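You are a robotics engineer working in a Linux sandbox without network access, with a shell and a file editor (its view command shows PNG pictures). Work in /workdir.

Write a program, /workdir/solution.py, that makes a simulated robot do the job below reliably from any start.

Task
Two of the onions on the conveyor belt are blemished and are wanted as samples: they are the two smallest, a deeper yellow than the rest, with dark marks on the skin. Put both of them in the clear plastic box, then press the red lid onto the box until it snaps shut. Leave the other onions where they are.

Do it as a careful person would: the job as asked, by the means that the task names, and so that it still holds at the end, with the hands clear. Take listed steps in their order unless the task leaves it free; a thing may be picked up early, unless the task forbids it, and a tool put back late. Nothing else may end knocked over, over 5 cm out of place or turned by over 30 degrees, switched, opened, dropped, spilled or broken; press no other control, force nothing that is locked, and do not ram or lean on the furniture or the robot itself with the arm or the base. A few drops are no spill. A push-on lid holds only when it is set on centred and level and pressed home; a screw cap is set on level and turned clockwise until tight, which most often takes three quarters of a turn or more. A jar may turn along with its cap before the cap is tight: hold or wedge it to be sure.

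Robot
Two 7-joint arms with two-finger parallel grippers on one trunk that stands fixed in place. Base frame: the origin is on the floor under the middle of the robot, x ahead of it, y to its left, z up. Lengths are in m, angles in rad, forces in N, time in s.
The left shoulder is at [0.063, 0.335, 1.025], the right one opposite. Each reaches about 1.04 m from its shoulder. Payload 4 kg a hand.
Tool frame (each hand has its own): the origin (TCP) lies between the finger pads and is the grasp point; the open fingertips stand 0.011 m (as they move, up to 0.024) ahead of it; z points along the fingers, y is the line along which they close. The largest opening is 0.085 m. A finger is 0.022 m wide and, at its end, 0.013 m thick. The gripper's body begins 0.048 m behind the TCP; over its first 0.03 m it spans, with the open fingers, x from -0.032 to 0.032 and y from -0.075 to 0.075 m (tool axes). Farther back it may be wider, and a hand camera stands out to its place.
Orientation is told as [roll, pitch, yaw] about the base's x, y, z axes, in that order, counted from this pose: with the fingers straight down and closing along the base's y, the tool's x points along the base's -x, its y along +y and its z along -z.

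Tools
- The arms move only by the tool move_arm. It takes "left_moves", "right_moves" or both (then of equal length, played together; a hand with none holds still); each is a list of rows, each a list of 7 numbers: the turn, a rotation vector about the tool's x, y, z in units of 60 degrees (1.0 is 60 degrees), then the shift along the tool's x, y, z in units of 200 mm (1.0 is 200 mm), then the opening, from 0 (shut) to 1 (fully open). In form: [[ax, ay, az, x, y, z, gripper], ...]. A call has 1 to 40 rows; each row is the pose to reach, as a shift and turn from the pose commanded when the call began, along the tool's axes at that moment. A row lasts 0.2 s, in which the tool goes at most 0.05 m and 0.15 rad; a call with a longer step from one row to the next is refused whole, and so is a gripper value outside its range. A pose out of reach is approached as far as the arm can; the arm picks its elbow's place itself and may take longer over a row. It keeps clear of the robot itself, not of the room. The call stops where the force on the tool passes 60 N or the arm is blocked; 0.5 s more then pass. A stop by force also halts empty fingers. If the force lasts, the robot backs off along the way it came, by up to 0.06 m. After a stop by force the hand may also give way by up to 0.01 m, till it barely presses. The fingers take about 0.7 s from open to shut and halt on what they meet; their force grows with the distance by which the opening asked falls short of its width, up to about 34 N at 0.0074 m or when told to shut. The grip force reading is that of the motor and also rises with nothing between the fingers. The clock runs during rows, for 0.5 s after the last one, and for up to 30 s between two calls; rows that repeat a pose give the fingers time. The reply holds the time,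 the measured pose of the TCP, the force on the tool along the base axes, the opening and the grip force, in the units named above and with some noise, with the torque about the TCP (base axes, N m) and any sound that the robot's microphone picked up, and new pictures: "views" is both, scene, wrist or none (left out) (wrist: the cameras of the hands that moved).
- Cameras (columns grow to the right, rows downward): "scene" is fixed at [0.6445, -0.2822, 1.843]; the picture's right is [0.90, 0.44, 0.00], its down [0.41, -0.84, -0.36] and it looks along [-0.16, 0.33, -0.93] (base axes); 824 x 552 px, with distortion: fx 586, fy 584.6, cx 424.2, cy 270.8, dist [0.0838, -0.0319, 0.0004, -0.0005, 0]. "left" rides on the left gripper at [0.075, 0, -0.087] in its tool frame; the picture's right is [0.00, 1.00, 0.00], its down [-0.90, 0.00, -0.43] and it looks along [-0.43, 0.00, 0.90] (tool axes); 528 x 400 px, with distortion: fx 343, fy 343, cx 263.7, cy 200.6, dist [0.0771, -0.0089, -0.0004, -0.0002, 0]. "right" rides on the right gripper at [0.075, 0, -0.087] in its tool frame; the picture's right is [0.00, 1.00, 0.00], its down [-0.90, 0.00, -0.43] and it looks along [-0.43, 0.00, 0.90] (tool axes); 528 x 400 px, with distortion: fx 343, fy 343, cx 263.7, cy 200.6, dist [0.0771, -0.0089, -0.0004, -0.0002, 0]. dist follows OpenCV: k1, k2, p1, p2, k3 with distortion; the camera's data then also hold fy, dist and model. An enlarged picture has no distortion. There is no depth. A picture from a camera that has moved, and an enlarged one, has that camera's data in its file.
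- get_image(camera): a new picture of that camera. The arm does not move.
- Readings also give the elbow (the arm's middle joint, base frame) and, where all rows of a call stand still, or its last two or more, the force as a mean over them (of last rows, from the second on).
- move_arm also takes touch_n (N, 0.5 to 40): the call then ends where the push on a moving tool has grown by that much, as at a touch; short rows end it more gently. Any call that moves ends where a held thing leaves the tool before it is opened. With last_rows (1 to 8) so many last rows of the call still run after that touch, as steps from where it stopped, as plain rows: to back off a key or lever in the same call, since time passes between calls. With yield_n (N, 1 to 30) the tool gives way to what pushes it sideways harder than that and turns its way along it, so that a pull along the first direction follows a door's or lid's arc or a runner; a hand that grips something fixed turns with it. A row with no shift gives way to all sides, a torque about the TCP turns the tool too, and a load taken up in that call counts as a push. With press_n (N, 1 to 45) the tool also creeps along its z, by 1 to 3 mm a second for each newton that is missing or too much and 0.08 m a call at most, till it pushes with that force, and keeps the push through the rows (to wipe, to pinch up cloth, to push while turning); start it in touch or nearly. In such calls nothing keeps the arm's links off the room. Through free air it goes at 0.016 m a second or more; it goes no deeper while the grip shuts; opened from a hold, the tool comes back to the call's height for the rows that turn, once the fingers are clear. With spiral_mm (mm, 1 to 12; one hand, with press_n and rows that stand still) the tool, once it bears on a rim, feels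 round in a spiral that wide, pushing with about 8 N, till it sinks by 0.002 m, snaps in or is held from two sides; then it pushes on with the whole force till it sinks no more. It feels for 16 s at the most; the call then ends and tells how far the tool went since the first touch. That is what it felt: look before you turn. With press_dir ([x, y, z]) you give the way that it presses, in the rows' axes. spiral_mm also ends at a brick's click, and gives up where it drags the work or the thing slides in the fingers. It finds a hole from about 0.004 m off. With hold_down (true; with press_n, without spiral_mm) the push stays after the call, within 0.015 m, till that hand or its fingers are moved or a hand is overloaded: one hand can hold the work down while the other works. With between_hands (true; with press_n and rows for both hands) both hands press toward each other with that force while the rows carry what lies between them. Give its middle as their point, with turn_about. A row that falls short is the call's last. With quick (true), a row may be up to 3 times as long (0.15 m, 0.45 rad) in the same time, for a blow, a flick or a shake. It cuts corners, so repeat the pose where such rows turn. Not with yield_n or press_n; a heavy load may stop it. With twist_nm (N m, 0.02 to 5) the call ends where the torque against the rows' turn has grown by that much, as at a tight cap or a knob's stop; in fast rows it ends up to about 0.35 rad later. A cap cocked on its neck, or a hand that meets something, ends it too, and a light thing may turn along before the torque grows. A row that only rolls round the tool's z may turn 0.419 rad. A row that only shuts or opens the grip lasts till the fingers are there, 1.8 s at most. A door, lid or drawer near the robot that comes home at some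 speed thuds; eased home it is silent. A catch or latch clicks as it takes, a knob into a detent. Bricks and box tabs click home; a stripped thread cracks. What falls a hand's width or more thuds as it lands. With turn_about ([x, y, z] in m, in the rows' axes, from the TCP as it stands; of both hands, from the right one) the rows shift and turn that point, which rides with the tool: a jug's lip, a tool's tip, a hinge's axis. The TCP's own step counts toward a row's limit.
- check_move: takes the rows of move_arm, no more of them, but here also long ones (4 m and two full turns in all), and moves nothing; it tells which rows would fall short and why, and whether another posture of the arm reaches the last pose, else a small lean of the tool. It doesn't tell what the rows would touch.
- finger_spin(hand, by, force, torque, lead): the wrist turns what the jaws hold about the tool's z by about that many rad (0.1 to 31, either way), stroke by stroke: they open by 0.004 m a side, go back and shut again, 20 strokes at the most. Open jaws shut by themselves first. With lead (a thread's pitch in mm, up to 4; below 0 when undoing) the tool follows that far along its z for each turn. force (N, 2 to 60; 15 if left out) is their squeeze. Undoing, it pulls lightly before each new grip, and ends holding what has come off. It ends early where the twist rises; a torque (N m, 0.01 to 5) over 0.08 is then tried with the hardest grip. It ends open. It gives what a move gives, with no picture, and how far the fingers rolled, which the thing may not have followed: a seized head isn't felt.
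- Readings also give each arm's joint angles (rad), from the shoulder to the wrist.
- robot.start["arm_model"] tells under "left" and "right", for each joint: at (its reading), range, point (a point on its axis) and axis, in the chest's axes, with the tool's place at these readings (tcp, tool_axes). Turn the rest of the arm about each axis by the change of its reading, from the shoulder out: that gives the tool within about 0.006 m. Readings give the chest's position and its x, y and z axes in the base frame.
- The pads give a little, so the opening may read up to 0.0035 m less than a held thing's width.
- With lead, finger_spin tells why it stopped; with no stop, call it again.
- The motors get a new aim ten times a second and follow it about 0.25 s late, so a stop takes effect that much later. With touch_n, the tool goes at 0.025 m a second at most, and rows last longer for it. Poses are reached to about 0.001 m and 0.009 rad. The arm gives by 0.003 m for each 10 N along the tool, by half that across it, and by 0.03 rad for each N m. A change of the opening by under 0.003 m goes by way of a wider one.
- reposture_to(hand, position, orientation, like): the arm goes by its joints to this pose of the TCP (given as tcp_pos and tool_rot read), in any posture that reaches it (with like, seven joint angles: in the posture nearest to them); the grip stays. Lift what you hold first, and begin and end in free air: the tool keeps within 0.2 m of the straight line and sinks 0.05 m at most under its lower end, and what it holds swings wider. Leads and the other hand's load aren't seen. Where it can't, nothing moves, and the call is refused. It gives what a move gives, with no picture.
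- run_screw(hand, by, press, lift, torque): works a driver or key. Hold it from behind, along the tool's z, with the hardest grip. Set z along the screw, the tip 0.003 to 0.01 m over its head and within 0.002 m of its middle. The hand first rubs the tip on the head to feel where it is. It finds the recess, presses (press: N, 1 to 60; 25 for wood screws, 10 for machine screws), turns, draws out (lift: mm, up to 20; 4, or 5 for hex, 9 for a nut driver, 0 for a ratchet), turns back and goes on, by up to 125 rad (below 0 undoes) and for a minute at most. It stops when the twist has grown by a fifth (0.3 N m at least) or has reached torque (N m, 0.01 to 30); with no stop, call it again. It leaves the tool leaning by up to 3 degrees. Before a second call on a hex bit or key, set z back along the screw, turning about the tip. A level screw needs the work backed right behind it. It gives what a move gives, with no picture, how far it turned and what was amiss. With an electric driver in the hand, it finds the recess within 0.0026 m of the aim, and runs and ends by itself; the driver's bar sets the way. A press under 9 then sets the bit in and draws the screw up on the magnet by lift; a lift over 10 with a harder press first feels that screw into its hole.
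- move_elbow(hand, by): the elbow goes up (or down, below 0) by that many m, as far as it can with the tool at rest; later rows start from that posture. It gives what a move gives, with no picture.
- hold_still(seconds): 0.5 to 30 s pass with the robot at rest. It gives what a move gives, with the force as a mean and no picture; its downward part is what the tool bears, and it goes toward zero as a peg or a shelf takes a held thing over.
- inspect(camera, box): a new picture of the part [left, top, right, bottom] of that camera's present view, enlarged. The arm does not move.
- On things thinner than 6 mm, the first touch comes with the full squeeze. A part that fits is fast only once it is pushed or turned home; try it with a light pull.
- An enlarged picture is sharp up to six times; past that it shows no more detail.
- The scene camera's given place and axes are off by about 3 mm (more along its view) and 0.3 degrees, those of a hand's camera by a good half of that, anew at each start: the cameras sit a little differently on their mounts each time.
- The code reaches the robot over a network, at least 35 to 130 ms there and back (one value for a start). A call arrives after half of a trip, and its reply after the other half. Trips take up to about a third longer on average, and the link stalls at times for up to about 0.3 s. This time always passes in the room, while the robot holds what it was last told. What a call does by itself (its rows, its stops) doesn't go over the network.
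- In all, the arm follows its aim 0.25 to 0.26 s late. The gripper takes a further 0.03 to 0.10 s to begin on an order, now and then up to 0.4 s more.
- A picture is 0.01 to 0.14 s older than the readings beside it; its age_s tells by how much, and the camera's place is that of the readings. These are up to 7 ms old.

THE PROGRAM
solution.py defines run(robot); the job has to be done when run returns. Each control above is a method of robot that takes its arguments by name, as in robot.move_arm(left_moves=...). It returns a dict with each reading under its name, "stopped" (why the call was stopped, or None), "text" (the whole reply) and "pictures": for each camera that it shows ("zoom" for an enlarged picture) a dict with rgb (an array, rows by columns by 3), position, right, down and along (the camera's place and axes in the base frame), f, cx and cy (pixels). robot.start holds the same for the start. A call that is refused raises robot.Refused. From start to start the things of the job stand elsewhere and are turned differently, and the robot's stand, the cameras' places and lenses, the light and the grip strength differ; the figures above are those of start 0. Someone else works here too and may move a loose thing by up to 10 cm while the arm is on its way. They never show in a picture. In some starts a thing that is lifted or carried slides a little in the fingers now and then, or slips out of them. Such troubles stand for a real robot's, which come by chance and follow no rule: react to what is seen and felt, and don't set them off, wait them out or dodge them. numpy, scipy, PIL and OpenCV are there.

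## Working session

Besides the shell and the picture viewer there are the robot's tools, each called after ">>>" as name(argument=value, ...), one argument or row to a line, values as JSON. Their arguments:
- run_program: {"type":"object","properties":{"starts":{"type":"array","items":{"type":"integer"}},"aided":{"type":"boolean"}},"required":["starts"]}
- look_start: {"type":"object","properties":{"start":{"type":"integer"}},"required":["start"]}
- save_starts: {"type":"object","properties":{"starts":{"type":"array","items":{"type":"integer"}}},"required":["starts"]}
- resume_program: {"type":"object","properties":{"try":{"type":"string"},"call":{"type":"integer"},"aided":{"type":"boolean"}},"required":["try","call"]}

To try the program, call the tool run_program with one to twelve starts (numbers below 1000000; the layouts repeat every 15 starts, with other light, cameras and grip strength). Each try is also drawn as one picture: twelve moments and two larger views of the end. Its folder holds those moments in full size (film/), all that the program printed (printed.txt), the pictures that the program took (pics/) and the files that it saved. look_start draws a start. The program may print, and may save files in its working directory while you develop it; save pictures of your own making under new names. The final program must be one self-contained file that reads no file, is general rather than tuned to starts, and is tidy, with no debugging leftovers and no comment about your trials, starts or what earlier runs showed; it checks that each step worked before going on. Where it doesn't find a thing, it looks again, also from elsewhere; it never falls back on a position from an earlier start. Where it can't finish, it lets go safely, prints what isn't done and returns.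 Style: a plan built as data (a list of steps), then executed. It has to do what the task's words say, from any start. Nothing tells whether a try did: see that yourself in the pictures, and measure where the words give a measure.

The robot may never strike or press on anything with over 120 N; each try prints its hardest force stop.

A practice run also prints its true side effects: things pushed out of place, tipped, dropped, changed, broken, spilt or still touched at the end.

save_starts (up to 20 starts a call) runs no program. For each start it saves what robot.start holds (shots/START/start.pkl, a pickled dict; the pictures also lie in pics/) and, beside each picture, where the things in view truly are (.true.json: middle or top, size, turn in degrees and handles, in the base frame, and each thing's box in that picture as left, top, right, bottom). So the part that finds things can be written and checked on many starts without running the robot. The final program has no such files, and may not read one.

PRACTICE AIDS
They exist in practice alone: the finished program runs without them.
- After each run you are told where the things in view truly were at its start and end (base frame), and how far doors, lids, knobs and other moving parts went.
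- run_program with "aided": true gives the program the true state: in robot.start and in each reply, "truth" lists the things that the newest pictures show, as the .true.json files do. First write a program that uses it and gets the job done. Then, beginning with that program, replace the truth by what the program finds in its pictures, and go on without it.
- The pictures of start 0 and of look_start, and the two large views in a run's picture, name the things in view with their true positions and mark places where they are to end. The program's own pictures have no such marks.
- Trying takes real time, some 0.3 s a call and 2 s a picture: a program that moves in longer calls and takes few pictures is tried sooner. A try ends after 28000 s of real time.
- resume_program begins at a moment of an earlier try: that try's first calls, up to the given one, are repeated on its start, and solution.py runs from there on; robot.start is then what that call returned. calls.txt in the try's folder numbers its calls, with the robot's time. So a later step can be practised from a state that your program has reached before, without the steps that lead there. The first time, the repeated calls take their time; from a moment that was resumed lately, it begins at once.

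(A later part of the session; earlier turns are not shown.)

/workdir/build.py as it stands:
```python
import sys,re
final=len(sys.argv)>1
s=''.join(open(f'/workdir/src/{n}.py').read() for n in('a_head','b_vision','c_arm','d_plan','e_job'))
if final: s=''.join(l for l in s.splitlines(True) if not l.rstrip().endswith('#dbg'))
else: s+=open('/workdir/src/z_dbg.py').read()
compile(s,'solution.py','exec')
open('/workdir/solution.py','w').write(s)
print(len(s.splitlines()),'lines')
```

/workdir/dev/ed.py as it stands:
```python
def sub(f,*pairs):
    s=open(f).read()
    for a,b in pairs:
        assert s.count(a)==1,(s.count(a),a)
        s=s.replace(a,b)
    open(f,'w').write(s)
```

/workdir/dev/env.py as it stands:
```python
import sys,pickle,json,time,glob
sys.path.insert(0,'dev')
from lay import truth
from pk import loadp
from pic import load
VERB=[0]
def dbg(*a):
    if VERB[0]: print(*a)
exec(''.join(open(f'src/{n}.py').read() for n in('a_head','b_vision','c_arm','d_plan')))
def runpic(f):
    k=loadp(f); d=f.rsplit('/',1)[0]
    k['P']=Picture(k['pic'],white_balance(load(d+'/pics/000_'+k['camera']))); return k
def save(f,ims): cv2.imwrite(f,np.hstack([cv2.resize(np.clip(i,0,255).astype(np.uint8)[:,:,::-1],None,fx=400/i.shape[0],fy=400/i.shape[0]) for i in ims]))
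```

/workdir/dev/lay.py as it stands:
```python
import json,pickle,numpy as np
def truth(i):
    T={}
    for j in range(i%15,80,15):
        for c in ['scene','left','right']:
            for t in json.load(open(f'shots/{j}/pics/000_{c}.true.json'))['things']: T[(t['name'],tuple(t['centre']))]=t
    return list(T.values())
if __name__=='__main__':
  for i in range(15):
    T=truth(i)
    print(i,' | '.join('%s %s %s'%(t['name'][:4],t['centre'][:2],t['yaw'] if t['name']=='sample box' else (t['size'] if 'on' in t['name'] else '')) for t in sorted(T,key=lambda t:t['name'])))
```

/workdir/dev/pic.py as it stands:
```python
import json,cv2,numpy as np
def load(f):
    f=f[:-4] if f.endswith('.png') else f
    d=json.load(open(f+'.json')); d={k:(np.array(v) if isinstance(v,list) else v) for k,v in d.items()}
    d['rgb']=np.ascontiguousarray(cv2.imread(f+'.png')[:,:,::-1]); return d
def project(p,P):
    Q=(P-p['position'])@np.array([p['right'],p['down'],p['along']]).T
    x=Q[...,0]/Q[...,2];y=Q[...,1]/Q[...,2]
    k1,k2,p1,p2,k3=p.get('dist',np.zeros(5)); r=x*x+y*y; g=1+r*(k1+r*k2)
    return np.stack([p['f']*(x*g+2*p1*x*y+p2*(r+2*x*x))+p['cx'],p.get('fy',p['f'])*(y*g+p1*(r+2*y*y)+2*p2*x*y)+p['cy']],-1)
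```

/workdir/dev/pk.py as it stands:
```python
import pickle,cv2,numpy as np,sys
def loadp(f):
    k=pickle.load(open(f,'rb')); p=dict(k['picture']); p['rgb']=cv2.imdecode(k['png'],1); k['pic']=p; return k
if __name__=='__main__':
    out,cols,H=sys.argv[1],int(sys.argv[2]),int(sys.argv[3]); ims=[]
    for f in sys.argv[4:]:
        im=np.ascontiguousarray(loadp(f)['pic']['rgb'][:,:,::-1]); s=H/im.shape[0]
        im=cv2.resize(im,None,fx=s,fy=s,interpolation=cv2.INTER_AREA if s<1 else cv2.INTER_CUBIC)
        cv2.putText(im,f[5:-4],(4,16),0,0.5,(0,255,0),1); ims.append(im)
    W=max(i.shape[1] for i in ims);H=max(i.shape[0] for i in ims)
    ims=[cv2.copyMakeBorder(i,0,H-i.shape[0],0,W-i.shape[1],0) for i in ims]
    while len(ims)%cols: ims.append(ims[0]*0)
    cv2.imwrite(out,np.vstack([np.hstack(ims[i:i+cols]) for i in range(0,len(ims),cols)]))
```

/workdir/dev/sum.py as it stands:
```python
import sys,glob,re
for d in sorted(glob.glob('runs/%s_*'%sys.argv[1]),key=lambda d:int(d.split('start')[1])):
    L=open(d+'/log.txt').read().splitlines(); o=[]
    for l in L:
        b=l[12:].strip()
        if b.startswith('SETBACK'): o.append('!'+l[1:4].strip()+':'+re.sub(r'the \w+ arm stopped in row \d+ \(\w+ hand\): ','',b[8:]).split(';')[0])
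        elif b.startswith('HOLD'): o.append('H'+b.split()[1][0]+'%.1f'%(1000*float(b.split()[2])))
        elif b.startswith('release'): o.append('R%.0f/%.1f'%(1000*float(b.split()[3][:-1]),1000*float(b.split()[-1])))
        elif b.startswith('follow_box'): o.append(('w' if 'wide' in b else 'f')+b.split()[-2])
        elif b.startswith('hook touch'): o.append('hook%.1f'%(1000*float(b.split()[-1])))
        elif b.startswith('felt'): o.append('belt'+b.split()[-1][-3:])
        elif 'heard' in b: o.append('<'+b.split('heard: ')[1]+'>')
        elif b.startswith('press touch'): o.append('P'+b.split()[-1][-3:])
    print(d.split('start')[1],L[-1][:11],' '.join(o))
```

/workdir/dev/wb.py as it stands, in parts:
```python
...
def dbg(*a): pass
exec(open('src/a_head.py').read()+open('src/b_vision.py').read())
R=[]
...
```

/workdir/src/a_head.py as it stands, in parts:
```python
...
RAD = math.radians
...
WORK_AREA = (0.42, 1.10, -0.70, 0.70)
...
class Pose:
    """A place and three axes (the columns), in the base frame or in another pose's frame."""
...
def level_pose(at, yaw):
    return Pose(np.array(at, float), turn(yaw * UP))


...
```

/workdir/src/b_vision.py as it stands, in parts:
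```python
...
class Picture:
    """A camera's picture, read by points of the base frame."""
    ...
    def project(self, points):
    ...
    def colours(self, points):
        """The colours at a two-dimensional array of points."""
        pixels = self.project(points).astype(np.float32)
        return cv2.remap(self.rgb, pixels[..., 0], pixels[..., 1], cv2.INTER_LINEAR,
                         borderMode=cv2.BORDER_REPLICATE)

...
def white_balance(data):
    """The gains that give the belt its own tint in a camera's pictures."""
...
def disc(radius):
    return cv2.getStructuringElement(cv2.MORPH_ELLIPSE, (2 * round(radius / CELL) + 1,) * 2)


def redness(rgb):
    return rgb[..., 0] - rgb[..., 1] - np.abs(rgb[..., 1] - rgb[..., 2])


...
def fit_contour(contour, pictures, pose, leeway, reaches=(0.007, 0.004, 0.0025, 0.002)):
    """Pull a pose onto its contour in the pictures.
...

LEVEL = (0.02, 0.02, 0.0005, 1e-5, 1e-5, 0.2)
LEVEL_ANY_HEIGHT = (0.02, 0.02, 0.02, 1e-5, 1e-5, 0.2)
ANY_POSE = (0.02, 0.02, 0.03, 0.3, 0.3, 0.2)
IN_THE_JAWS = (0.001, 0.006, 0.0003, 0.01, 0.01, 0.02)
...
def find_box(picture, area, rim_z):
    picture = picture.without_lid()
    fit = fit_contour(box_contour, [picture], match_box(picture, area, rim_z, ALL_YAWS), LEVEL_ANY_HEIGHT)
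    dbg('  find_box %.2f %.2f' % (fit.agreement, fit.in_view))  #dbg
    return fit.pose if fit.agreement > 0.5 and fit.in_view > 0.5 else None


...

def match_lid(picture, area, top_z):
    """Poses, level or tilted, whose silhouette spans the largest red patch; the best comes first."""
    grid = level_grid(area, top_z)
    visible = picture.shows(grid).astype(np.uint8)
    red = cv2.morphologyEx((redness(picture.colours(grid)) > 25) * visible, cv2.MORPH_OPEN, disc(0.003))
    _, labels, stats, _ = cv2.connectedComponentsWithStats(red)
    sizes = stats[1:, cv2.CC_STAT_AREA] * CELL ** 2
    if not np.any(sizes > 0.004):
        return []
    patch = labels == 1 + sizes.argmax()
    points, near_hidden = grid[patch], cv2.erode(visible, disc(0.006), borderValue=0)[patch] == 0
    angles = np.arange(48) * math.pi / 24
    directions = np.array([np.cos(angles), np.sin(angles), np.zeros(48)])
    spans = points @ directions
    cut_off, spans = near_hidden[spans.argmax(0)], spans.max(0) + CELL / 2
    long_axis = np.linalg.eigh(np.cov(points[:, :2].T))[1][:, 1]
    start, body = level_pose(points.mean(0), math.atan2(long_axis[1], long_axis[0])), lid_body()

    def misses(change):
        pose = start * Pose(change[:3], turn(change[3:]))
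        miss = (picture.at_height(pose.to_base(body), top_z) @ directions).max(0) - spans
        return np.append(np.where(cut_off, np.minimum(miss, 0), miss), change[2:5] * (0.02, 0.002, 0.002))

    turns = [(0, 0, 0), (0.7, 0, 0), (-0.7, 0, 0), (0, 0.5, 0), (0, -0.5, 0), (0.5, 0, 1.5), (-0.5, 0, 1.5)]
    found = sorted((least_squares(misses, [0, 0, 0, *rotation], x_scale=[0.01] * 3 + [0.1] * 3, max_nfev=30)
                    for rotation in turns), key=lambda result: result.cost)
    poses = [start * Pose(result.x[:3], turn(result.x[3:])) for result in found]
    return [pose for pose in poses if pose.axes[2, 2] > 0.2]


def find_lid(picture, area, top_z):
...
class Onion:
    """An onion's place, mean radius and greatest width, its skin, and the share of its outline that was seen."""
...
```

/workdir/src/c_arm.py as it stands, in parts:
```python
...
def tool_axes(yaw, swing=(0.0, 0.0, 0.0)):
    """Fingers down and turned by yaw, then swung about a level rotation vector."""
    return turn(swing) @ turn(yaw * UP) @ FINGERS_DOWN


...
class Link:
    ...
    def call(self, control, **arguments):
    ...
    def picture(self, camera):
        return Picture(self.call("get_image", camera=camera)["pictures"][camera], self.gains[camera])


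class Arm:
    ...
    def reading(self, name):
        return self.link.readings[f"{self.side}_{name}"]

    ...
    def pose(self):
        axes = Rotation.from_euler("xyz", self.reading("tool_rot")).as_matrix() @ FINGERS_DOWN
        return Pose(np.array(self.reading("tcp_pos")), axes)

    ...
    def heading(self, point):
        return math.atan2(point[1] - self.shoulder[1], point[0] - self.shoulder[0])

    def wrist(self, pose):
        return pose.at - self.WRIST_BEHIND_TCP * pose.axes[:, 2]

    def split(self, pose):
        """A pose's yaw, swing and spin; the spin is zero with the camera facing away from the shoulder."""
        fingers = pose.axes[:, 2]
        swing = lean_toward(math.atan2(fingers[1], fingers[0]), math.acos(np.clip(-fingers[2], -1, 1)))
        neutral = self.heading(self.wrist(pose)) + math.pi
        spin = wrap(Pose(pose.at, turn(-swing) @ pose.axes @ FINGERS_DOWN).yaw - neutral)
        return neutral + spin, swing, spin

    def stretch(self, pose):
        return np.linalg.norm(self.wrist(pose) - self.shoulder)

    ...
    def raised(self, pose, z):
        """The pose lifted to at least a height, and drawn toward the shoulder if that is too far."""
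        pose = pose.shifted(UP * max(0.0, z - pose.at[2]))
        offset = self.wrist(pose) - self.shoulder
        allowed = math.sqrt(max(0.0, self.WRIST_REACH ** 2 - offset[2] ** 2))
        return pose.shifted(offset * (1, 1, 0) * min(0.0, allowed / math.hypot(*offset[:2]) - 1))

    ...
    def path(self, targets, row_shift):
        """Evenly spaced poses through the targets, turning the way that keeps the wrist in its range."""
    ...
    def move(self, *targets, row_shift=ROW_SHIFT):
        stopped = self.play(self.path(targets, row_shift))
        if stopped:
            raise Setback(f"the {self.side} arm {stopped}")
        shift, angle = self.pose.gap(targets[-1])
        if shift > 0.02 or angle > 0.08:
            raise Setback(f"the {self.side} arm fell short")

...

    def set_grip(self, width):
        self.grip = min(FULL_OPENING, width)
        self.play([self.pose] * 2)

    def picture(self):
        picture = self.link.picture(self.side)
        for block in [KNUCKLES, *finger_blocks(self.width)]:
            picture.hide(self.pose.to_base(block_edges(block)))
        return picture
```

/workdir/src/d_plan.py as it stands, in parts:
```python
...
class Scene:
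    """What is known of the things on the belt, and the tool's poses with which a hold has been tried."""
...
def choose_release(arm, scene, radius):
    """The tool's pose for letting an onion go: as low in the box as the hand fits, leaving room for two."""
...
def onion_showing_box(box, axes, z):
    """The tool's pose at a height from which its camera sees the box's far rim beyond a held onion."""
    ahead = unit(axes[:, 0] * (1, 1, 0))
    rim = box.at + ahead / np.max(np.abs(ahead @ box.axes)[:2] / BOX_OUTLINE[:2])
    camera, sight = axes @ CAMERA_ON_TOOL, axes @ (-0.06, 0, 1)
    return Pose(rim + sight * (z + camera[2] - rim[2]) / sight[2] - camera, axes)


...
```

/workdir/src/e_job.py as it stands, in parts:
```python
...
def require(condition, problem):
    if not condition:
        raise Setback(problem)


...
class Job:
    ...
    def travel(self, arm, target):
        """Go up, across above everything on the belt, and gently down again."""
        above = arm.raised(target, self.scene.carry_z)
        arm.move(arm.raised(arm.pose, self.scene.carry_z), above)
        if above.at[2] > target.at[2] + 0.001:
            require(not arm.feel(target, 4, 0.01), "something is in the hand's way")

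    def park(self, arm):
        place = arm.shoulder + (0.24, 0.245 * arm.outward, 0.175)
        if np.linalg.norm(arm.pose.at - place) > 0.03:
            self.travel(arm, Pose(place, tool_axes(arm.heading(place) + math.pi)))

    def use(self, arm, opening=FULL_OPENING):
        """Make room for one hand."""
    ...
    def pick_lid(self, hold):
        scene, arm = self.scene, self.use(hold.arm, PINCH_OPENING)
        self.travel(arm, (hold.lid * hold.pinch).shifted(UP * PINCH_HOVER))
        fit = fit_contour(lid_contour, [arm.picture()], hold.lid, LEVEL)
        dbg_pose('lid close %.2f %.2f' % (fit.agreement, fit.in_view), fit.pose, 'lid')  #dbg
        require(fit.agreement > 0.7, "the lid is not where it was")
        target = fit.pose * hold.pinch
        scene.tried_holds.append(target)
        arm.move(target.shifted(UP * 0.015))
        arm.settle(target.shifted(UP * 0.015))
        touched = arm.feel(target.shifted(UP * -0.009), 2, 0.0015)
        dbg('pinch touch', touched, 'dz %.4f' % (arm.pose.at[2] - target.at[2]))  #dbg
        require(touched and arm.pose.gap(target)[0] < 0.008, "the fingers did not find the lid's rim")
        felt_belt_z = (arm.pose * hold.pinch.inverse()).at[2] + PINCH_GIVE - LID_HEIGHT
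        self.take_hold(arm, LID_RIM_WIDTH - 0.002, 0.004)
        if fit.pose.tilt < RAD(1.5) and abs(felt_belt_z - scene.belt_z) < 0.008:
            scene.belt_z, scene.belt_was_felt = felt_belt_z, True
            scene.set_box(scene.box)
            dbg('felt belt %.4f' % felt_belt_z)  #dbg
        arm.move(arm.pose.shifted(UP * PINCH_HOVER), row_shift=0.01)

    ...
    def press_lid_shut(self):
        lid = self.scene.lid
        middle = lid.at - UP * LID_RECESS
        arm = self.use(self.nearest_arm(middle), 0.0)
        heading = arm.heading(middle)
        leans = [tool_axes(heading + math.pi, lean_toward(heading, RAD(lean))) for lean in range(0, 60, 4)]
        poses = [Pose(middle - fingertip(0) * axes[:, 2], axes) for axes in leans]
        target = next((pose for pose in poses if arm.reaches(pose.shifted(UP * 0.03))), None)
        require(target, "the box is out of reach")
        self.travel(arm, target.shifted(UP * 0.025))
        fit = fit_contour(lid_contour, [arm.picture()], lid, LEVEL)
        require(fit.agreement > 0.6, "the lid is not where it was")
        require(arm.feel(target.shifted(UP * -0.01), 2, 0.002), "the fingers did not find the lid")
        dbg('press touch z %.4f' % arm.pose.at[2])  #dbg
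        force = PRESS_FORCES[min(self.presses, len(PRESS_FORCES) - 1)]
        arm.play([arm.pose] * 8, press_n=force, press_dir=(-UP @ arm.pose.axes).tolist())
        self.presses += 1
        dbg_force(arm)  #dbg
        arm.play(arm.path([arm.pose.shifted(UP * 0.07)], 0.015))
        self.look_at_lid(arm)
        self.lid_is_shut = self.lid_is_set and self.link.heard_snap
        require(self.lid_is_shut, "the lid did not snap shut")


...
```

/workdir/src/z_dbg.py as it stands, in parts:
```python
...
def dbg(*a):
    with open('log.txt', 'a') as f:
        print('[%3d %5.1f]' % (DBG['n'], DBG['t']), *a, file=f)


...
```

View /tmp/a.png

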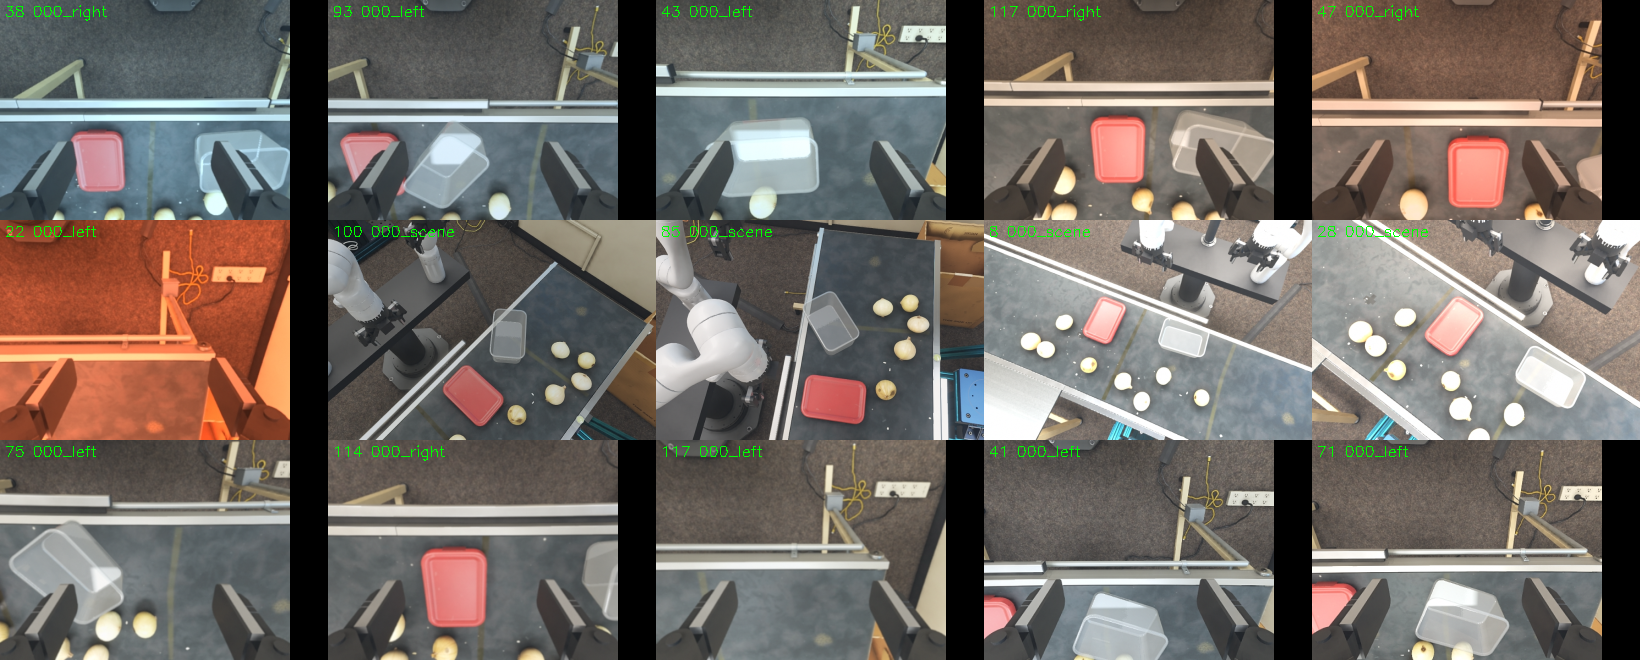

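```bash
cd /workdir; cat > /tmp/t.py <<'E'
exec(open('dev/env.py').read()); VERB[0]=1
k=runpic('runs/021_start22/p006.pkl')
k2=runpic('runs/021_start28/p005.pkl'); P=k2['P']; print(white_balance(load('runs/021_start28/pics/000_scene')))
t=level_pose((0.64,0.005,0.8765),0)
c=P.project(t.at).astype(int); crop=P.rgb[c[1]-90:c[1]+90,c[0]-90:c[0]+90]
print(k2['pic']['rgb'][c[1],c[0]:c[0]+70:4])
k3=runpic('runs/021_start23/p072.pkl')
g=lambda im:np.repeat(redness(im)[...,None]*3+60,3,2)
save('/tmp/b.png',[k['P'].rgb,g(k['P'].rgb),crop]);save('/tmp/c.png',[k3['P'].rgb,g(k3['P'].rgb),g(crop)])
cv2.imwrite('/tmp/a.png',np.vstack([cv2.imread('/tmp/b.png'),cv2.imread('/tmp/c.png')]))
E
python3 /tmp/t.py
```

```text
[0.96       1.         1.02659729]
[[255 225 212]
 [255 226 212]
 [255 229 214]
 [255 227 213]
 [255 228 213]
 [255 228 214]
 [253 226 213]
 [253 227 211]
 [253 226 212]
 [252 233 219]
 [255 230 216]
 [248 188 175]
 [255 241 228]
 [255 224 215]
 [240 132 130]
 [135 114 113]
 [140 136 134]
 [149 145 143]]
```

View /tmp/a.png

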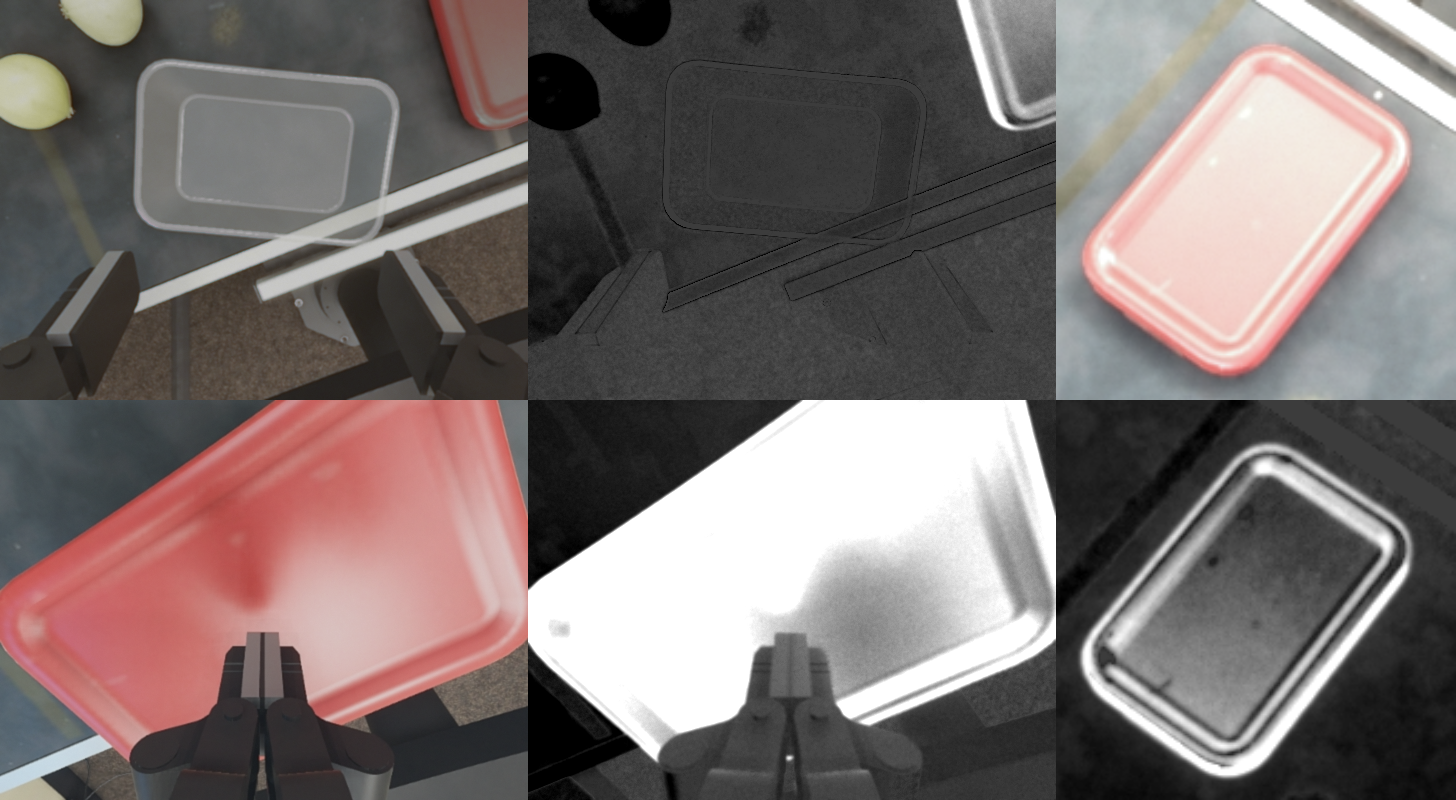

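```bash
cd /workdir; python3 - <<'E'
import sys; sys.path.insert(0,'dev')
from ed import sub
sub('src/b_vision.py',('''def match_lid(picture''','''def filled(mask):
    """A mask with its holes filled, as glare leaves them in the lid, and its specks removed."""
    grown = cv2.dilate(mask.astype(np.uint8), disc(0.006))
    cv2.drawContours(grown, cv2.findContours(grown, cv2.RETR_EXTERNAL, cv2.CHAIN_APPROX_SIMPLE)[0], -1, 1, cv2.FILLED)
    return cv2.morphologyEx(cv2.erode(grown, disc(0.006)), cv2.MORPH_OPEN, disc(0.004))


def match_lid(picture'''),
('''    red = cv2.morphologyEx((redness(picture.colours(grid)) > 25) * visible, cv2.MORPH_OPEN, disc(0.003))
''','''    red = filled((redness(picture.colours(grid)) > 22) * visible)
'''))
E
cat > /tmp/t.py <<'E'
exec(open('dev/env.py').read()); VERB[0]=1
k2=runpic('runs/021_start28/p005.pkl'); print(find_lid(k2['P'],WORK_AREA,0.877))
k3=runpic('runs/021_start23/p072.pkl'); P=k3['P']
for z in(0.9538,0.9565):
  for lw in(LEVEL,(0.02,0.02,0.003,1e-5,1e-5,0.2)):
    f=fit_contour(lid_contour,[P],level_pose((0.5989,0.067,z),RAD(95.1)),lw); print(z,f.agreement,f.in_view,f.pose.at)
VERB[0]=0
E=[]
for i in range(120):
    d=pickle.load(open(f'shots/{i}/start.pkl','rb'))['pictures']['scene']; p=Picture(d,white_balance(d)); T=truth(i); e=[]
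    for f,n,z in((find_box(p,WORK_AREA,0.948),'sample box',0.948),(find_lid(p,WORK_AREA,0.877),'lid',0.8765)):
        t=[t for t in T if t['name']==n][0]
        e+=[np.nan]*5 if f is None else [*(1000*(f.at-[*t['centre'][:2],z])),(math.degrees(f.yaw)-t['yaw']+90)%180-90,math.degrees(f.tilt)]
    if not np.all(np.abs(e)<np.array([13,13,20,2,1]*2)+[0]*9*1+[4] if 0 else np.abs(e)<[13,13,20,2,1,13,13,20,2,5]): print(i,np.round(e,1))
    E.append(e)
print(np.round(np.nanpercentile(np.abs(E),[50,95],axis=0),1))
E
python3 /tmp/t.py; grep -n "fell short" -B1 runs/021_start28/log.txt | grep reach | cut -c1-220; grep "grasp " runs/021_start28/log.txt; cat dev/exp.py dev/x_model.py | cut -c1-300
```

```text
  find_lid 1.00 1.00
Pose(at=array([0.64626431, 0.00420382, 0.89280078]), axes=array([[-0.99980329,  0.00245265, -0.01968159],
       [-0.00270693, -0.99991308,  0.01290342],
       [-0.01964824,  0.01295416,  0.99972303]]))
0.9538 0.5 0.6666666666666666 [0.59693933 0.06902317 0.95450677]
0.9538 0.7252747252747253 0.5833333333333334 [0.59879621 0.06547674 0.95782981]
0.9565 0.7252747252747253 0.5833333333333334 [0.59876051 0.06572834 0.9575775 ]
0.9565 0.7222222222222222 0.5769230769230769 [0.59878242 0.0655594  0.95775266]
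45 [ 2.8  1.7 -2.   0.3  0.  16.2  1.2 -9.  -1.8 11.2]
[[ 2.4  2.6  2.9  0.3  0.   2.6  2.3  6.1  0.1  1. ]
 [ 6.8  7.6  9.7  0.7  0.   7.2  7.9 11.9  0.4  3.1]]
32-[ 52 146.2]   > left hand out of reach, approached as far as the arm can: row 16 (row 16: joint 1, 6 at its end (1 is at the shoulder); short by 0.039 m and 0.122 rad)
48-[ 77 231.1]   > left hand out of reach, approached as far as the arm can: row 16 (row 16: joint 1, 6 at its end (1 is at the shoulder); short by 0.01 m and 0.035 rad)
64-[102 308.2]   > left hand out of reach, approached as far as the arm can: row 16 (row 16: joint 1, 6 at its end (1 is at the shoulder); short by 0.008 m and 0.017 rad)
123-[195 566.1]   > left hand out of reach, approached as far as the arm can: row 16 (row 16: joint 1, 6 at its end (1 is at the shoulder); short by 0.037 m and 0.122 rad)
144-[232 663.6]   > left hand out of reach, approached as far as the arm can: row 16 (row 16: joint 1, 6 at its end (1 is at the shoulder); short by 0.007 m and 0.017 rad)
165-[269 762.0]   > left hand out of reach, approached as far as the arm can: row 16 (row 16: joint 1, 6 at its end (1 is at the shoulder); short by 0.01 m and 0.035 rad)
[ 27  81.3] grasp left cost 0.36 lean 25
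[ 45 127.8] grasp left cost 1.25 lean 55
[ 69 210.7] grasp left cost 0.85 lean 45
[ 94 287.5] grasp left cost 1.45 lean 45
[131 392.1] grasp left cost 2.03 lean 60
[159 467.1] grasp left cost 2.03 lean 60
[187 546.1] grasp left cost 2.05 lean 60
[224 645.0] grasp left cost 2.22 lean 50
[261 741.2] grasp left cost 2.82 lean 50
import sys
s=''.join(open(f'/workdir/src/{n}.py').read() for n in('a_head','b_vision','c_arm','d_plan','e_job','z_dbg'))
s+='\n\n'+open(sys.argv[1]).read()
compile(s,'solution.py','exec')
open('/workdir/solution.py','w').write(s)
MODEL={'left': {'point': [[0.06, 0.33, -0.1284], [0.0627, 0.3346, 0.0], [0.0646, 0.3409, 0.2104], [0.0603, 0.336, 0.4208], [0.2363, 0.2348, 0.4684], [0.3272, 0.186, 0.4926], [0.3271, 0.1859, 0.3252]]}, 'right': {'point': [[0.06, -0.33, -0.1284], [0.0629, -0.3345, 0.0], [0.0862, -0.327, 0.209], [0.10
```

```bash
cd /workdir; cat > /tmp/t.py <<'E'
exec(open('dev/env.py').read())
st=pickle.load(open('shots/28/start.pkl','rb'))
m=st['arm_model']['left']; print(np.round(m['range'],2).tolist()); print(np.round(m['at'],2)); print(np.round(m['axis'],2).tolist()); print(np.round(m['point'],3).tolist())
class L: readings=st
a=Arm(L,'left')
box=level_pose((0.6183,0.3805,0.9472),RAD(93.9))
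for on in([],[Onion(np.array([0.622,0.406,0.884]),0.032,0.066,0,0,1)]):
  sc=Scene(0.8492,False,box,level_pose((0.64,0.005,0.877),0),on)
  r=choose_release(a,sc,0.0325).pose; v=a.raised(onion_showing_box(box,r.axes,sc.carry_z),sc.carry_z)
  for p in(r,v): print(np.round(p.at,3),np.round(p.axes[:,2],2),'wrist',np.round(a.wrist(p)-a.shoulder,3),'%.3f'%a.stretch(p),np.degrees(a.split(p)[2]).round())
E
python3 /tmp/t.py; tail -c 900 dev/x_model.py
```

```text
[[-3.05, 3.05], [-2.2, 2.2], [-3.05, 3.05], [0.03, 2.53], [-3.05, 3.05], [-2.04, 2.04], [-3.05, 3.05]]
[-1.34  0.23 -1.75  1.5   0.22  1.68  2.75]
[[0.0, 0.0, -1.0], [-0.97, 0.23, 0.0], [0.05, 0.22, 0.97], [0.39, 0.89, -0.22], [0.92, -0.38, 0.11], [0.38, 0.92, -0.0], [-0.0, -0.0, -1.0]]
[[0.06, 0.33, -0.128], [0.055, 0.331, 0.0], [0.059, 0.379, 0.205], [0.068, 0.419, 0.411], [0.257, 0.334, 0.436], [0.354, 0.294, 0.448], [0.354, 0.294, 0.28]]
[0.628 0.411 0.885] [-0.02  0.34 -0.94] wrist [ 0.581 -0.025  0.151] 0.600 6.0
[0.62  0.359 1.007] [-0.02  0.34 -0.94] wrist [ 0.572 -0.078  0.273] 0.639 12.0
[0.609 0.34  0.921] [-0.07 -0.58 -0.81] wrist [0.575 0.187 0.148] 0.623 11.0
[0.628 0.41  1.007] [-0.07 -0.58 -0.81] wrist [0.594 0.257 0.234] 0.689 6.0
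MODEL={'left': {'point': [[0.06, 0.33, -0.1284], [0.0627, 0.3346, 0.0], [0.0646, 0.3409, 0.2104], [0.0603, 0.336, 0.4208], [0.2363, 0.2348, 0.4684], [0.3272, 0.186, 0.4926], [0.3271, 0.1859, 0.3252]]}, 'right': {'point': [[0.06, -0.33, -0.1284], [0.0629, -0.3345, 0.0], [0.0862, -0.327, 0.209], [0.1025, -0.3089, 0.4181], [0.2676, -0.1885, 0.4596], [0.3532, -0.1298, 0.4807], [0.3531, -0.1296, 0.3132]]}}
```

```bash
cd /workdir; cat > /tmp/t.py <<'E'
import pickle,numpy as np
for i in range(22,46):
    st=pickle.load(open(f'shots/{i}/start.pkl','rb'))
    print(i,np.round(st['left_joint angles'],1),np.round(st['right_joint angles'],1),np.round(st['left_tcp_pos'],2),np.round(st['right_tcp_pos'],2))
J=np.array([[pickle.load(open(f'shots/{i}/start.pkl','rb'))[s+'_joint angles'] for s in('left','right')] for i in range(120)])
print(J.min(0),J.max(0),(np.abs(J[:,:,2])>0.8).mean(0))
E
python3 /tmp/t.py
```

```text
22 [-0.8  0.1  0.1  1.5 -0.   1.6 -2.2] [ 0.7  0.2 -0.   1.3  0.   1.6  2.5] [0.27 0.61 1.14] [ 0.37 -0.08  1.14]
23 [-0.2  0.2 -0.7  1.4  0.1  1.6  2.7] [-0.6  0.3 -1.1  1.4  0.2  1.6  2.6] [0.41 0.21 1.14] [ 0.4  -0.22  1.14]
24 [0.5 0.  0.  1.3 0.  1.9 2.7] [ 0.6  0.2 -0.1  1.4  0.   1.6  2.5] [0.33 0.19 1.23] [ 0.36 -0.1   1.14]
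25 [ 1.3 -0.2  1.   1.5  0.2  1.8  2.8] [ 0.5  0.4 -0.3  1.   0.1  1.7  2.5] [0.34 0.31 1.2 ] [ 0.46 -0.06  1.14]
26 [ 1.7 -0.3  0.9  1.4  0.2  1.9  2.4] [ 0.7  0.2 -0.   1.3  0.   1.6  2.4] [0.29 0.23 1.24] [ 0.37 -0.07  1.14]
27 [ 0.7  0.   0.1  1.3 -0.   1.8  2.6] [ 0.   0.3 -0.6  1.3  0.1  1.6  2.6] [0.34 0.17 1.2 ] [ 0.43 -0.17  1.14]
28 [-1.3  0.2 -1.8  1.5  0.2  1.7  2.8] [ 0.5  0.5 -0.4  0.9  0.2  1.8  2.4] [0.35 0.29 1.16] [ 0.46 -0.01  1.14]
29 [ 1.7 -0.3  0.9  1.4  0.2  1.9  2.4] [ 0.7  0.4 -0.   0.7  0.   2.1  2.4] [0.29 0.24 1.24] [ 0.37 -0.03  1.25]
30 [-0.9  0.1 -0.1  1.5  0.   1.6 -2.4] [ 0.   0.3 -0.6  1.3  0.2  1.6  2.6] [0.31 0.58 1.14] [ 0.43 -0.16  1.14]
31 [ 1.  -0.1  0.8  1.4  0.1  1.8  3. ] [ 0.8  0.4  0.   0.8 -0.   2.   2.4] [0.35 0.3  1.2 ] [ 0.37 -0.03  1.24]
32 [-1.7 -0.4 -1.1  1.4 -0.4  1.9 -2.7] [ 0.8  0.3  0.   0.9 -0.   1.9  2.4] [0.34 0.31 1.19] [ 0.37 -0.04  1.23]
33 [ 0.6  0.1 -0.1  1.1  0.   1.9  2.5] [ 0.5  0.1 -0.1  1.4  0.   1.7  2.5] [0.36 0.12 1.22] [ 0.36 -0.12  1.16]
34 [-0.7  0.1  0.1  1.5 -0.   1.6 -2.4] [0.6 0.1 0.  1.3 0.  1.8 2.6] [0.31 0.57 1.14] [ 0.34 -0.15  1.2 ]
35 [0.5 0.  0.1 1.2 0.  1.9 2.7] [ 0.6  0.1 -0.1  1.3  0.   1.7  2.5] [0.32 0.19 1.24] [ 0.36 -0.12  1.17]
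36 [ 0.6  0.2 -0.1  1.2  0.   1.7  2.5] [ 1.5 -0.2  0.8  1.4  0.1  1.9  2.5] [0.36 0.09 1.18] [ 0.3  -0.22  1.22]
37 [-0.8  0.3 -1.4  1.4  0.3  1.7  2.6] [ 0.7  0.2 -0.   1.3  0.   1.6  2.4] [0.39 0.25 1.16] [ 0.37 -0.07  1.14]
38 [-0.7  0.1  0.1  1.5 -0.   1.6 -2.4] [ 0.6  0.   0.1  1.3 -0.   1.8  2.6] [0.32 0.56 1.14] [ 0.33 -0.18  1.22]
39 [-0.1  0.1 -0.4  1.5  0.   1.6  2.8] [ 0.6  0.2 -0.1  1.3  0.   1.6  2.4] [0.39 0.24 1.14] [ 0.37 -0.08  1.14]
40 [-1.2  0.4 -1.9  1.5  0.4  1.8  2.5] [ 0.8  0.3  0.   1.1 -0.   1.7  2.3] [0.35 0.29 1.17] [ 0.38 -0.    1.14]
41 [ 1.4 -0.2  1.   1.6  0.2  1.7  2.8] [ 0.7  0.2 -0.   1.3  0.   1.6  2.5] [0.34 0.31 1.17] [ 0.37 -0.08  1.14]
42 [-0.5  0.1  0.3  1.3 -0.   1.8 -2.3] [ 0.2  0.3 -0.5  1.2  0.2  1.6  2.5] [0.31 0.58 1.19] [ 0.44 -0.13  1.14]
43 [ 0.4  0.3  1.   1.4 -0.2  1.6 -2.6] [-0.1  0.1  0.4  1.5 -0.   1.6 -2.7] [0.44 0.45 1.14] [ 0.38 -0.48  1.14]
44 [-0.9  0.2 -1.4  1.5  0.2  1.6  2.6] [ 0.7  0.2 -0.   1.3  0.   1.6  2.4] [0.38 0.25 1.14] [ 0.37 -0.07  1.14]
45 [-0.3  0.2 -0.8  1.4  0.1  1.6  2.7] [-0.   0.3 -0.6  1.3  0.1  1.6  2.6] [0.4  0.22 1.14] [ 0.43 -0.17  1.14]
[[-1.709 -0.517 -1.922  1.075 -0.353  1.58  -2.929]
 [-1.117 -0.34  -1.77   0.576 -0.072  1.585 -2.663]] [[2.197 0.511 1.55  1.564 0.504 2.051 2.995]
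 [2.34  0.684 1.621 1.553 0.377 2.051 2.742]] [0.31666667 0.11666667]
```

```bash
cd /workdir; python3 - <<'E'
import sys; sys.path.insert(0,'dev')
from ed import sub
sub('src/c_arm.py',('''    def set_grip(self, width):''','''    def untwist(self):
        """Bring shoulder, elbow and wrist into one upright plane, the posture that leaves most room to move."""
        upright = [-self.heading(self.pose.at), 0.1, 0.0, 1.4, 0.0, 1.7, 0.0]
        dbg('joints', self.side, self.reading("joint angles"))  #dbg
        if np.abs(np.subtract(self.reading("joint angles"), upright)).max() > 0.6:
            self.link.call("reposture_to", hand=self.side, position=list(self.reading("tcp_pos")),
                           orientation=list(self.reading("tool_rot")), like=upright)
            dbg('untwisted', self.side, self.reading("joint angles"))  #dbg

    def set_grip(self, width):'''),
('''        picture = self.link.picture(self.side)
''','''        picture = self.link.picture(self.side)
        dbg('joints', self.side, self.reading("joint angles"))  #dbg
'''))
sub('src/e_job.py',('''            self.travel(arm, Pose(place, tool_axes(arm.heading(place) + math.pi)))
''','''            self.travel(arm, Pose(place, tool_axes(arm.heading(place) + math.pi)))
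            arm.untwist()
'''),
('''[arm.picture()], lid, LEVEL)
''','''[arm.picture()], lid, LEVEL_NEAR_HEIGHT)
        dbg('press check %.2f' % fit.agreement)  #dbg
'''),
('''[arm.picture()], hold.lid, LEVEL)''','''[arm.picture()], hold.lid, LEVEL_NEAR_HEIGHT)'''),
('require(fit.agreement > 0.6, "the lid is not where it was")','require(fit.agreement > 0.55, "the lid is not where it was")'))
sub('src/b_vision.py',('LEVEL = (0.02, 0.02, 0.0005, 1e-5, 1e-5, 0.2)\n','LEVEL = (0.02, 0.02, 0.0005, 1e-5, 1e-5, 0.2)\nLEVEL_NEAR_HEIGHT = (0.02, 0.02, 0.003, 1e-5, 1e-5, 0.2)\n'))
E
python3 build.py
```

```text
1370 lines
```

>>> run_program(
  starts=[28,22,32,40],
  aided=true,
)

```text
start 28: the program ran to its end; ended at 174 s after 71 calls; force stops 0; side effects: none; picture: runs/024_start28/film.png
truly, at the start (base frame, m): blemished onion middle [0.811, 0.122, 0.882], turned 88.0 degrees; sample box middle [0.618, 0.381, 0.899], turned 94.0 degrees; blemished onion middle [0.889, -0.053, 0.882], turned 76.0 degrees; lid middle [0.64, 0.005, 0.868], turned 0.0 degrees; onion middle [0.724, -0.156, 0.883], turned 0.0 degrees
truly, at the end (base frame, m): sample box middle [0.618, 0.381, 0.899], turned 94.0 degrees
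Setback: the left arm stopped in row 4 (left hand): the held thing left the tool; the commanded pose is now the measured one.
Both samples are in the box and the lid is shut.

start 22: the program ran to its end; ended at 187 s after 77 calls; force stops 0; side effects: none; picture: runs/024_start22/film.png
truly, at the start (base frame, m): blemished onion middle [0.681, 0.31, 0.882], turned 138.0 degrees; sample box middle [0.549, 0.131, 0.899], turned -117.0 degrees; blemished onion middle [0.817, -0.041, 0.882], turned -168.0 degrees; lid middle [0.59, -0.138, 0.868], turned 0.0 degrees
truly, at the end (base frame, m): 
Both samples are in the box and the lid is shut.

start 32: the program ran to its end; ended at 187 s after 78 calls; force stops 0; side effects: none; picture: runs/024_start32/film.png
truly, at the start (base frame, m): blemished onion middle [0.77, 0.13, 0.882], turned -67.0 degrees; sample box middle [0.622, 0.308, 0.899], turned -68.0 degrees; blemished onion middle [0.878, -0.027, 0.882], turned 46.0 degrees; lid middle [0.64, -0.038, 0.868], turned 0.0 degrees
truly, at the end (base frame, m): 
Both samples are in the box and the lid is shut.

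start 40: the program ran to its end; ended at 177 s after 77 calls; force stops 0; side effects: none; picture: runs/024_start40/film.png
truly, at the start (base frame, m): blemished onion middle [0.876, 0.399, 0.882], turned 92.0 degrees; sample box middle [0.594, 0.264, 0.899], turned 127.0 degrees; blemished onion middle [0.808, 0.065, 0.882], turned 32.0 degrees; lid middle [0.64, 0.013, 0.868], turned 0.0 degrees
truly, at the end (base frame, m): 
Both samples are in the box and the lid is shut.
```

```bash
cd /workdir; sed -i "s/elif b.startswith('press touch')/elif b.startswith('press check'): o.append('c'+b.split()[-1])\n        elif b.startswith('press touch')/" dev/sum.py; python3 dev/sum.py 024; grep -h "joints\|untwi" runs/024_start28/log.txt runs/024_start32/log.txt | cut -c1-90; tail -32 runs/024_start28/log.txt | grep -v joints | cut -c1-160
```

```text
22 [ 77 186.9] Hr68.0 f0.95 R3/68.0 Hl62.7 f0.90 w0.90 R1/62.7 Hl12.2 belt493 f0.89 w0.89 hook-1.1 c0.69 <snap> P761
28 [ 71 174.1] Hl66.2 f0.96 R3/66.1 Hl64.7 f0.91 R2/63.8 Hl12.2 belt495 f1.00 !58:the held thing left the tool c1.00 P760 <snap>
32 [ 78 187.0] Hl65.2 f0.90 w0.90 R1/65.2 Hl65.5 f0.93 R0/65.5 Hl12.1 belt494 f1.00 hook-1.7 <snap> c1.00 P760
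40 [ 77 177.0] Hl63.9 f0.93 R3/63.9 Hl64.8 f0.97 R2/64.7 Hl12.1 belt500 f0.97 hook-2.1 c1.00 <snap> P761
[  2   9.2] joints left [-2.948, -0.346, -1.55, 1.262, -0.367, 1.871, 0.497]
[  3  15.4] untwisted left [-0.777, 0.08, 0.044, 1.286, -0.007, 1.78, 0.035]
[  5  23.8] joints right [-0.36, 0.091, 0.515, 1.281, -0.045, 1.78, 0.068]
[  6  25.3] untwisted right [-0.15, 0.096, 0.759, 1.286, -0.068, 1.782, 0.099]
[  9  33.1] joints left [-0.265, 0.325, -0.264, 1.255, 0.106, 1.274, -0.073]
[ 11  43.9] joints left [0.344, 0.972, -0.323, 0.625, 0.332, 0.923, -0.119]
[ 14  49.9] joints left [0.368, 1.143, -0.272, 0.571, 0.354, 0.661, -0.143]
[ 19  60.4] joints left [0.154, 0.665, -0.009, 1.101, 0.389, 1.445, -0.672]
[ 26  74.2] joints left [-0.232, 0.305, -0.201, 1.288, 0.073, 1.258, -0.049]
[ 28  85.1] joints left [0.208, 0.887, -0.234, 0.614, 0.208, 1.292, -0.073]
[ 31  91.9] joints left [0.351, 1.021, -0.063, 0.604, 0.335, 1.175, -0.7]
[ 36 101.6] joints left [-0.801, 0.806, -0.656, 1.114, -0.169, 1.372, 0.716]
[ 43 114.6] joints left [-0.37, 0.316, -0.401, 1.292, 0.15, 1.26, -0.106]
[ 45 120.4] joints left [0.269, 0.644, -0.524, 0.986, 0.365, 1.29, -0.202]
[ 48 129.5] joints left [0.278, 0.845, -0.703, 1.127, 0.517, 1.342, 0.648]
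[ 57 144.1] joints left [-0.009, 0.691, -0.284, 1.035, 0.379, 1.499, -0.323]
[ 59 149.8] joints left [-0.738, 0.066, 0.086, 1.29, -0.002, 1.78, 0.028]
[ 62 155.7] joints left [-0.271, 0.333, -0.288, 1.203, 0.113, 1.323, -0.079]
[ 65 159.6] joints left [-0.208, 0.653, -0.239, 1.094, 0.15, 1.41, -0.093]
[ 70 170.8] joints left [-0.269, 0.311, -0.251, 1.257, 0.098, 1.286, -0.063]
[ 71 174.1] joints left [-0.733, 0.077, 0.105, 1.288, -0.012, 1.782, 0.038]
[  5  23.4] joints left [-0.337, 0.072, 0.534, 1.302, -0.04, 1.78, 0.066]
[  7  31.8] joints right [-0.07, 0.113, 0.867, 1.281, -0.087, 1.785, 0.12]
[  8  32.7] untwisted right [-0.07, 0.113, 0.867, 1.281, -0.087, 1.785, 0.122]
[ 11  40.9] joints left [0.129, 0.305, 0.12, 1.285, -0.047, 1.258, 0.033]
[ 13  51.9] joints left [0.424, 0.972, 0.019, 0.553, -0.012, 1.04, 0.002]
[ 16  58.8] joints left [0.414, 1.14, 0.019, 0.473, -0.019, 0.831, 0.003]
[ 22  70.3] joints left [-0.29, 0.532, -0.117, 1.354, -0.342, 1.159, 0.3]
[ 29  84.7] joints left [0.021, 0.302, -0.023, 1.278, 0.01, 1.267, -0.01]
[ 31  95.1] joints left [0.258, 0.845, -0.073, 0.658, 0.063, 1.347, -0.021]
[ 34 101.2] joints left [0.257, 0.955, -0.061, 0.693, 0.063, 1.236, -0.035]
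[ 40 111.8] joints left [0.461, 0.998, 0.335, 0.564, 0.288, 1.873, -1.012]
[ 47 125.7] joints left [0.051, 0.3, 0.024, 1.283, -0.005, 1.26, 0.005]
[ 49 131.2] joints left [0.508, 0.658, -0.143, 0.942, 0.103, 1.25, -0.066]
[ 52 140.3] joints left [0.503, 0.836, -0.326, 1.0, 0.239, 1.342, 0.78]
[ 61 155.2] joints left [0.264, 0.841, 0.15, 0.719, 0.066, 1.693, -0.543]
[ 69 169.3] joints left [0.026, 0.295, 0.0, 1.271, -0.002, 1.276, 0.003]
[ 72 173.0] joints left [0.035, 0.641, 0.007, 1.089, -0.005, 1.41, 0.003]
[ 77 183.6] joints left [0.026, 0.302, 0.0, 1.25, -0.003, 1.297, 0.003]
[ 78 187.0] joints left [-0.459, 0.072, 0.389, 1.292, -0.033, 1.782, 0.047]
[ 43 114.6] pinch left cost 1.47 lean 0
[ 45 120.4]   find_lid 1.00 1.00
[ 45 120.4] lid at [0.6398 0.0043 0.8771] yaw 179.9 tilt 0.3 | err [-0.2 -0.7  0.6] yaw -0.1 true tilt 0
[ 45 120.4] pinch left cost 1.48 lean 0
[ 48 129.5] lid close 1.00 0.35 at [0.6383 0.0067 0.8753] yaw -0.0 tilt 0.3 | err [-1.7  1.7 -1.2] yaw -0.0 true tilt 0
[ 52 135.8] pinch touch True dz -0.0003
[ 53 137.4] HOLD left 0.0122 35.9
[ 53 137.4] felt belt 0.8495
[ 57 144.1] lid held 1.00 0.21 at [0.6198 0.421  1.0067] yaw 93.6 tilt 11.7 | err [-0.3 -1.3 10.4] yaw -0.4 true tilt 6
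[ 57 144.1]   in jaws [ 0.  -1.4 -0. ] [ 0.   0.  -0.2]
[ 57 144.1]   follow_box 1.00 0.22
[ 57 144.1] box beside load at [0.618  0.3808 0.9475] yaw 93.7 tilt 0.0 | err [ 0.  -0.2 -0.5] yaw -0.3 true tilt 0
[ 58 146.2]   > stopped in row 4 (left hand): the held thing left the tool; the commanded pose is now the measured one
[ 58 146.2] SETBACK the left arm stopped in row 4 (left hand): the held thing left the tool; the commanded pose is now the measured one
[ 60 149.8]   find_lid 0.83 1.00
[ 62 155.7]   find_lid 1.00 0.99
[ 62 155.7] lid at [0.6186 0.3804 0.9562] yaw 93.9 tilt 0.5 | err [ 0.6 -0.7 -0.3] yaw -0.1 true tilt 0
[ 62 155.7] STEP the lid has snapped shut
[ 65 159.6] press check 1.00
[ 66 163.4] press touch z 0.9760
[ 67 165.8]   > heard: snap
[ 67 165.8]   at [0.6186, 0.38, 0.9743] F [-6.4, 0.0, 21.7] T [0.02, 0.22, -0.01] w 0.0001
[ 70 170.8]   find_lid 1.00 0.99
[ 70 170.8] lid at [0.6184 0.3804 0.9546] yaw 93.9 tilt 0.4 | err [ 0.4 -0.6  0.1] yaw -0.1 true tilt 0
```

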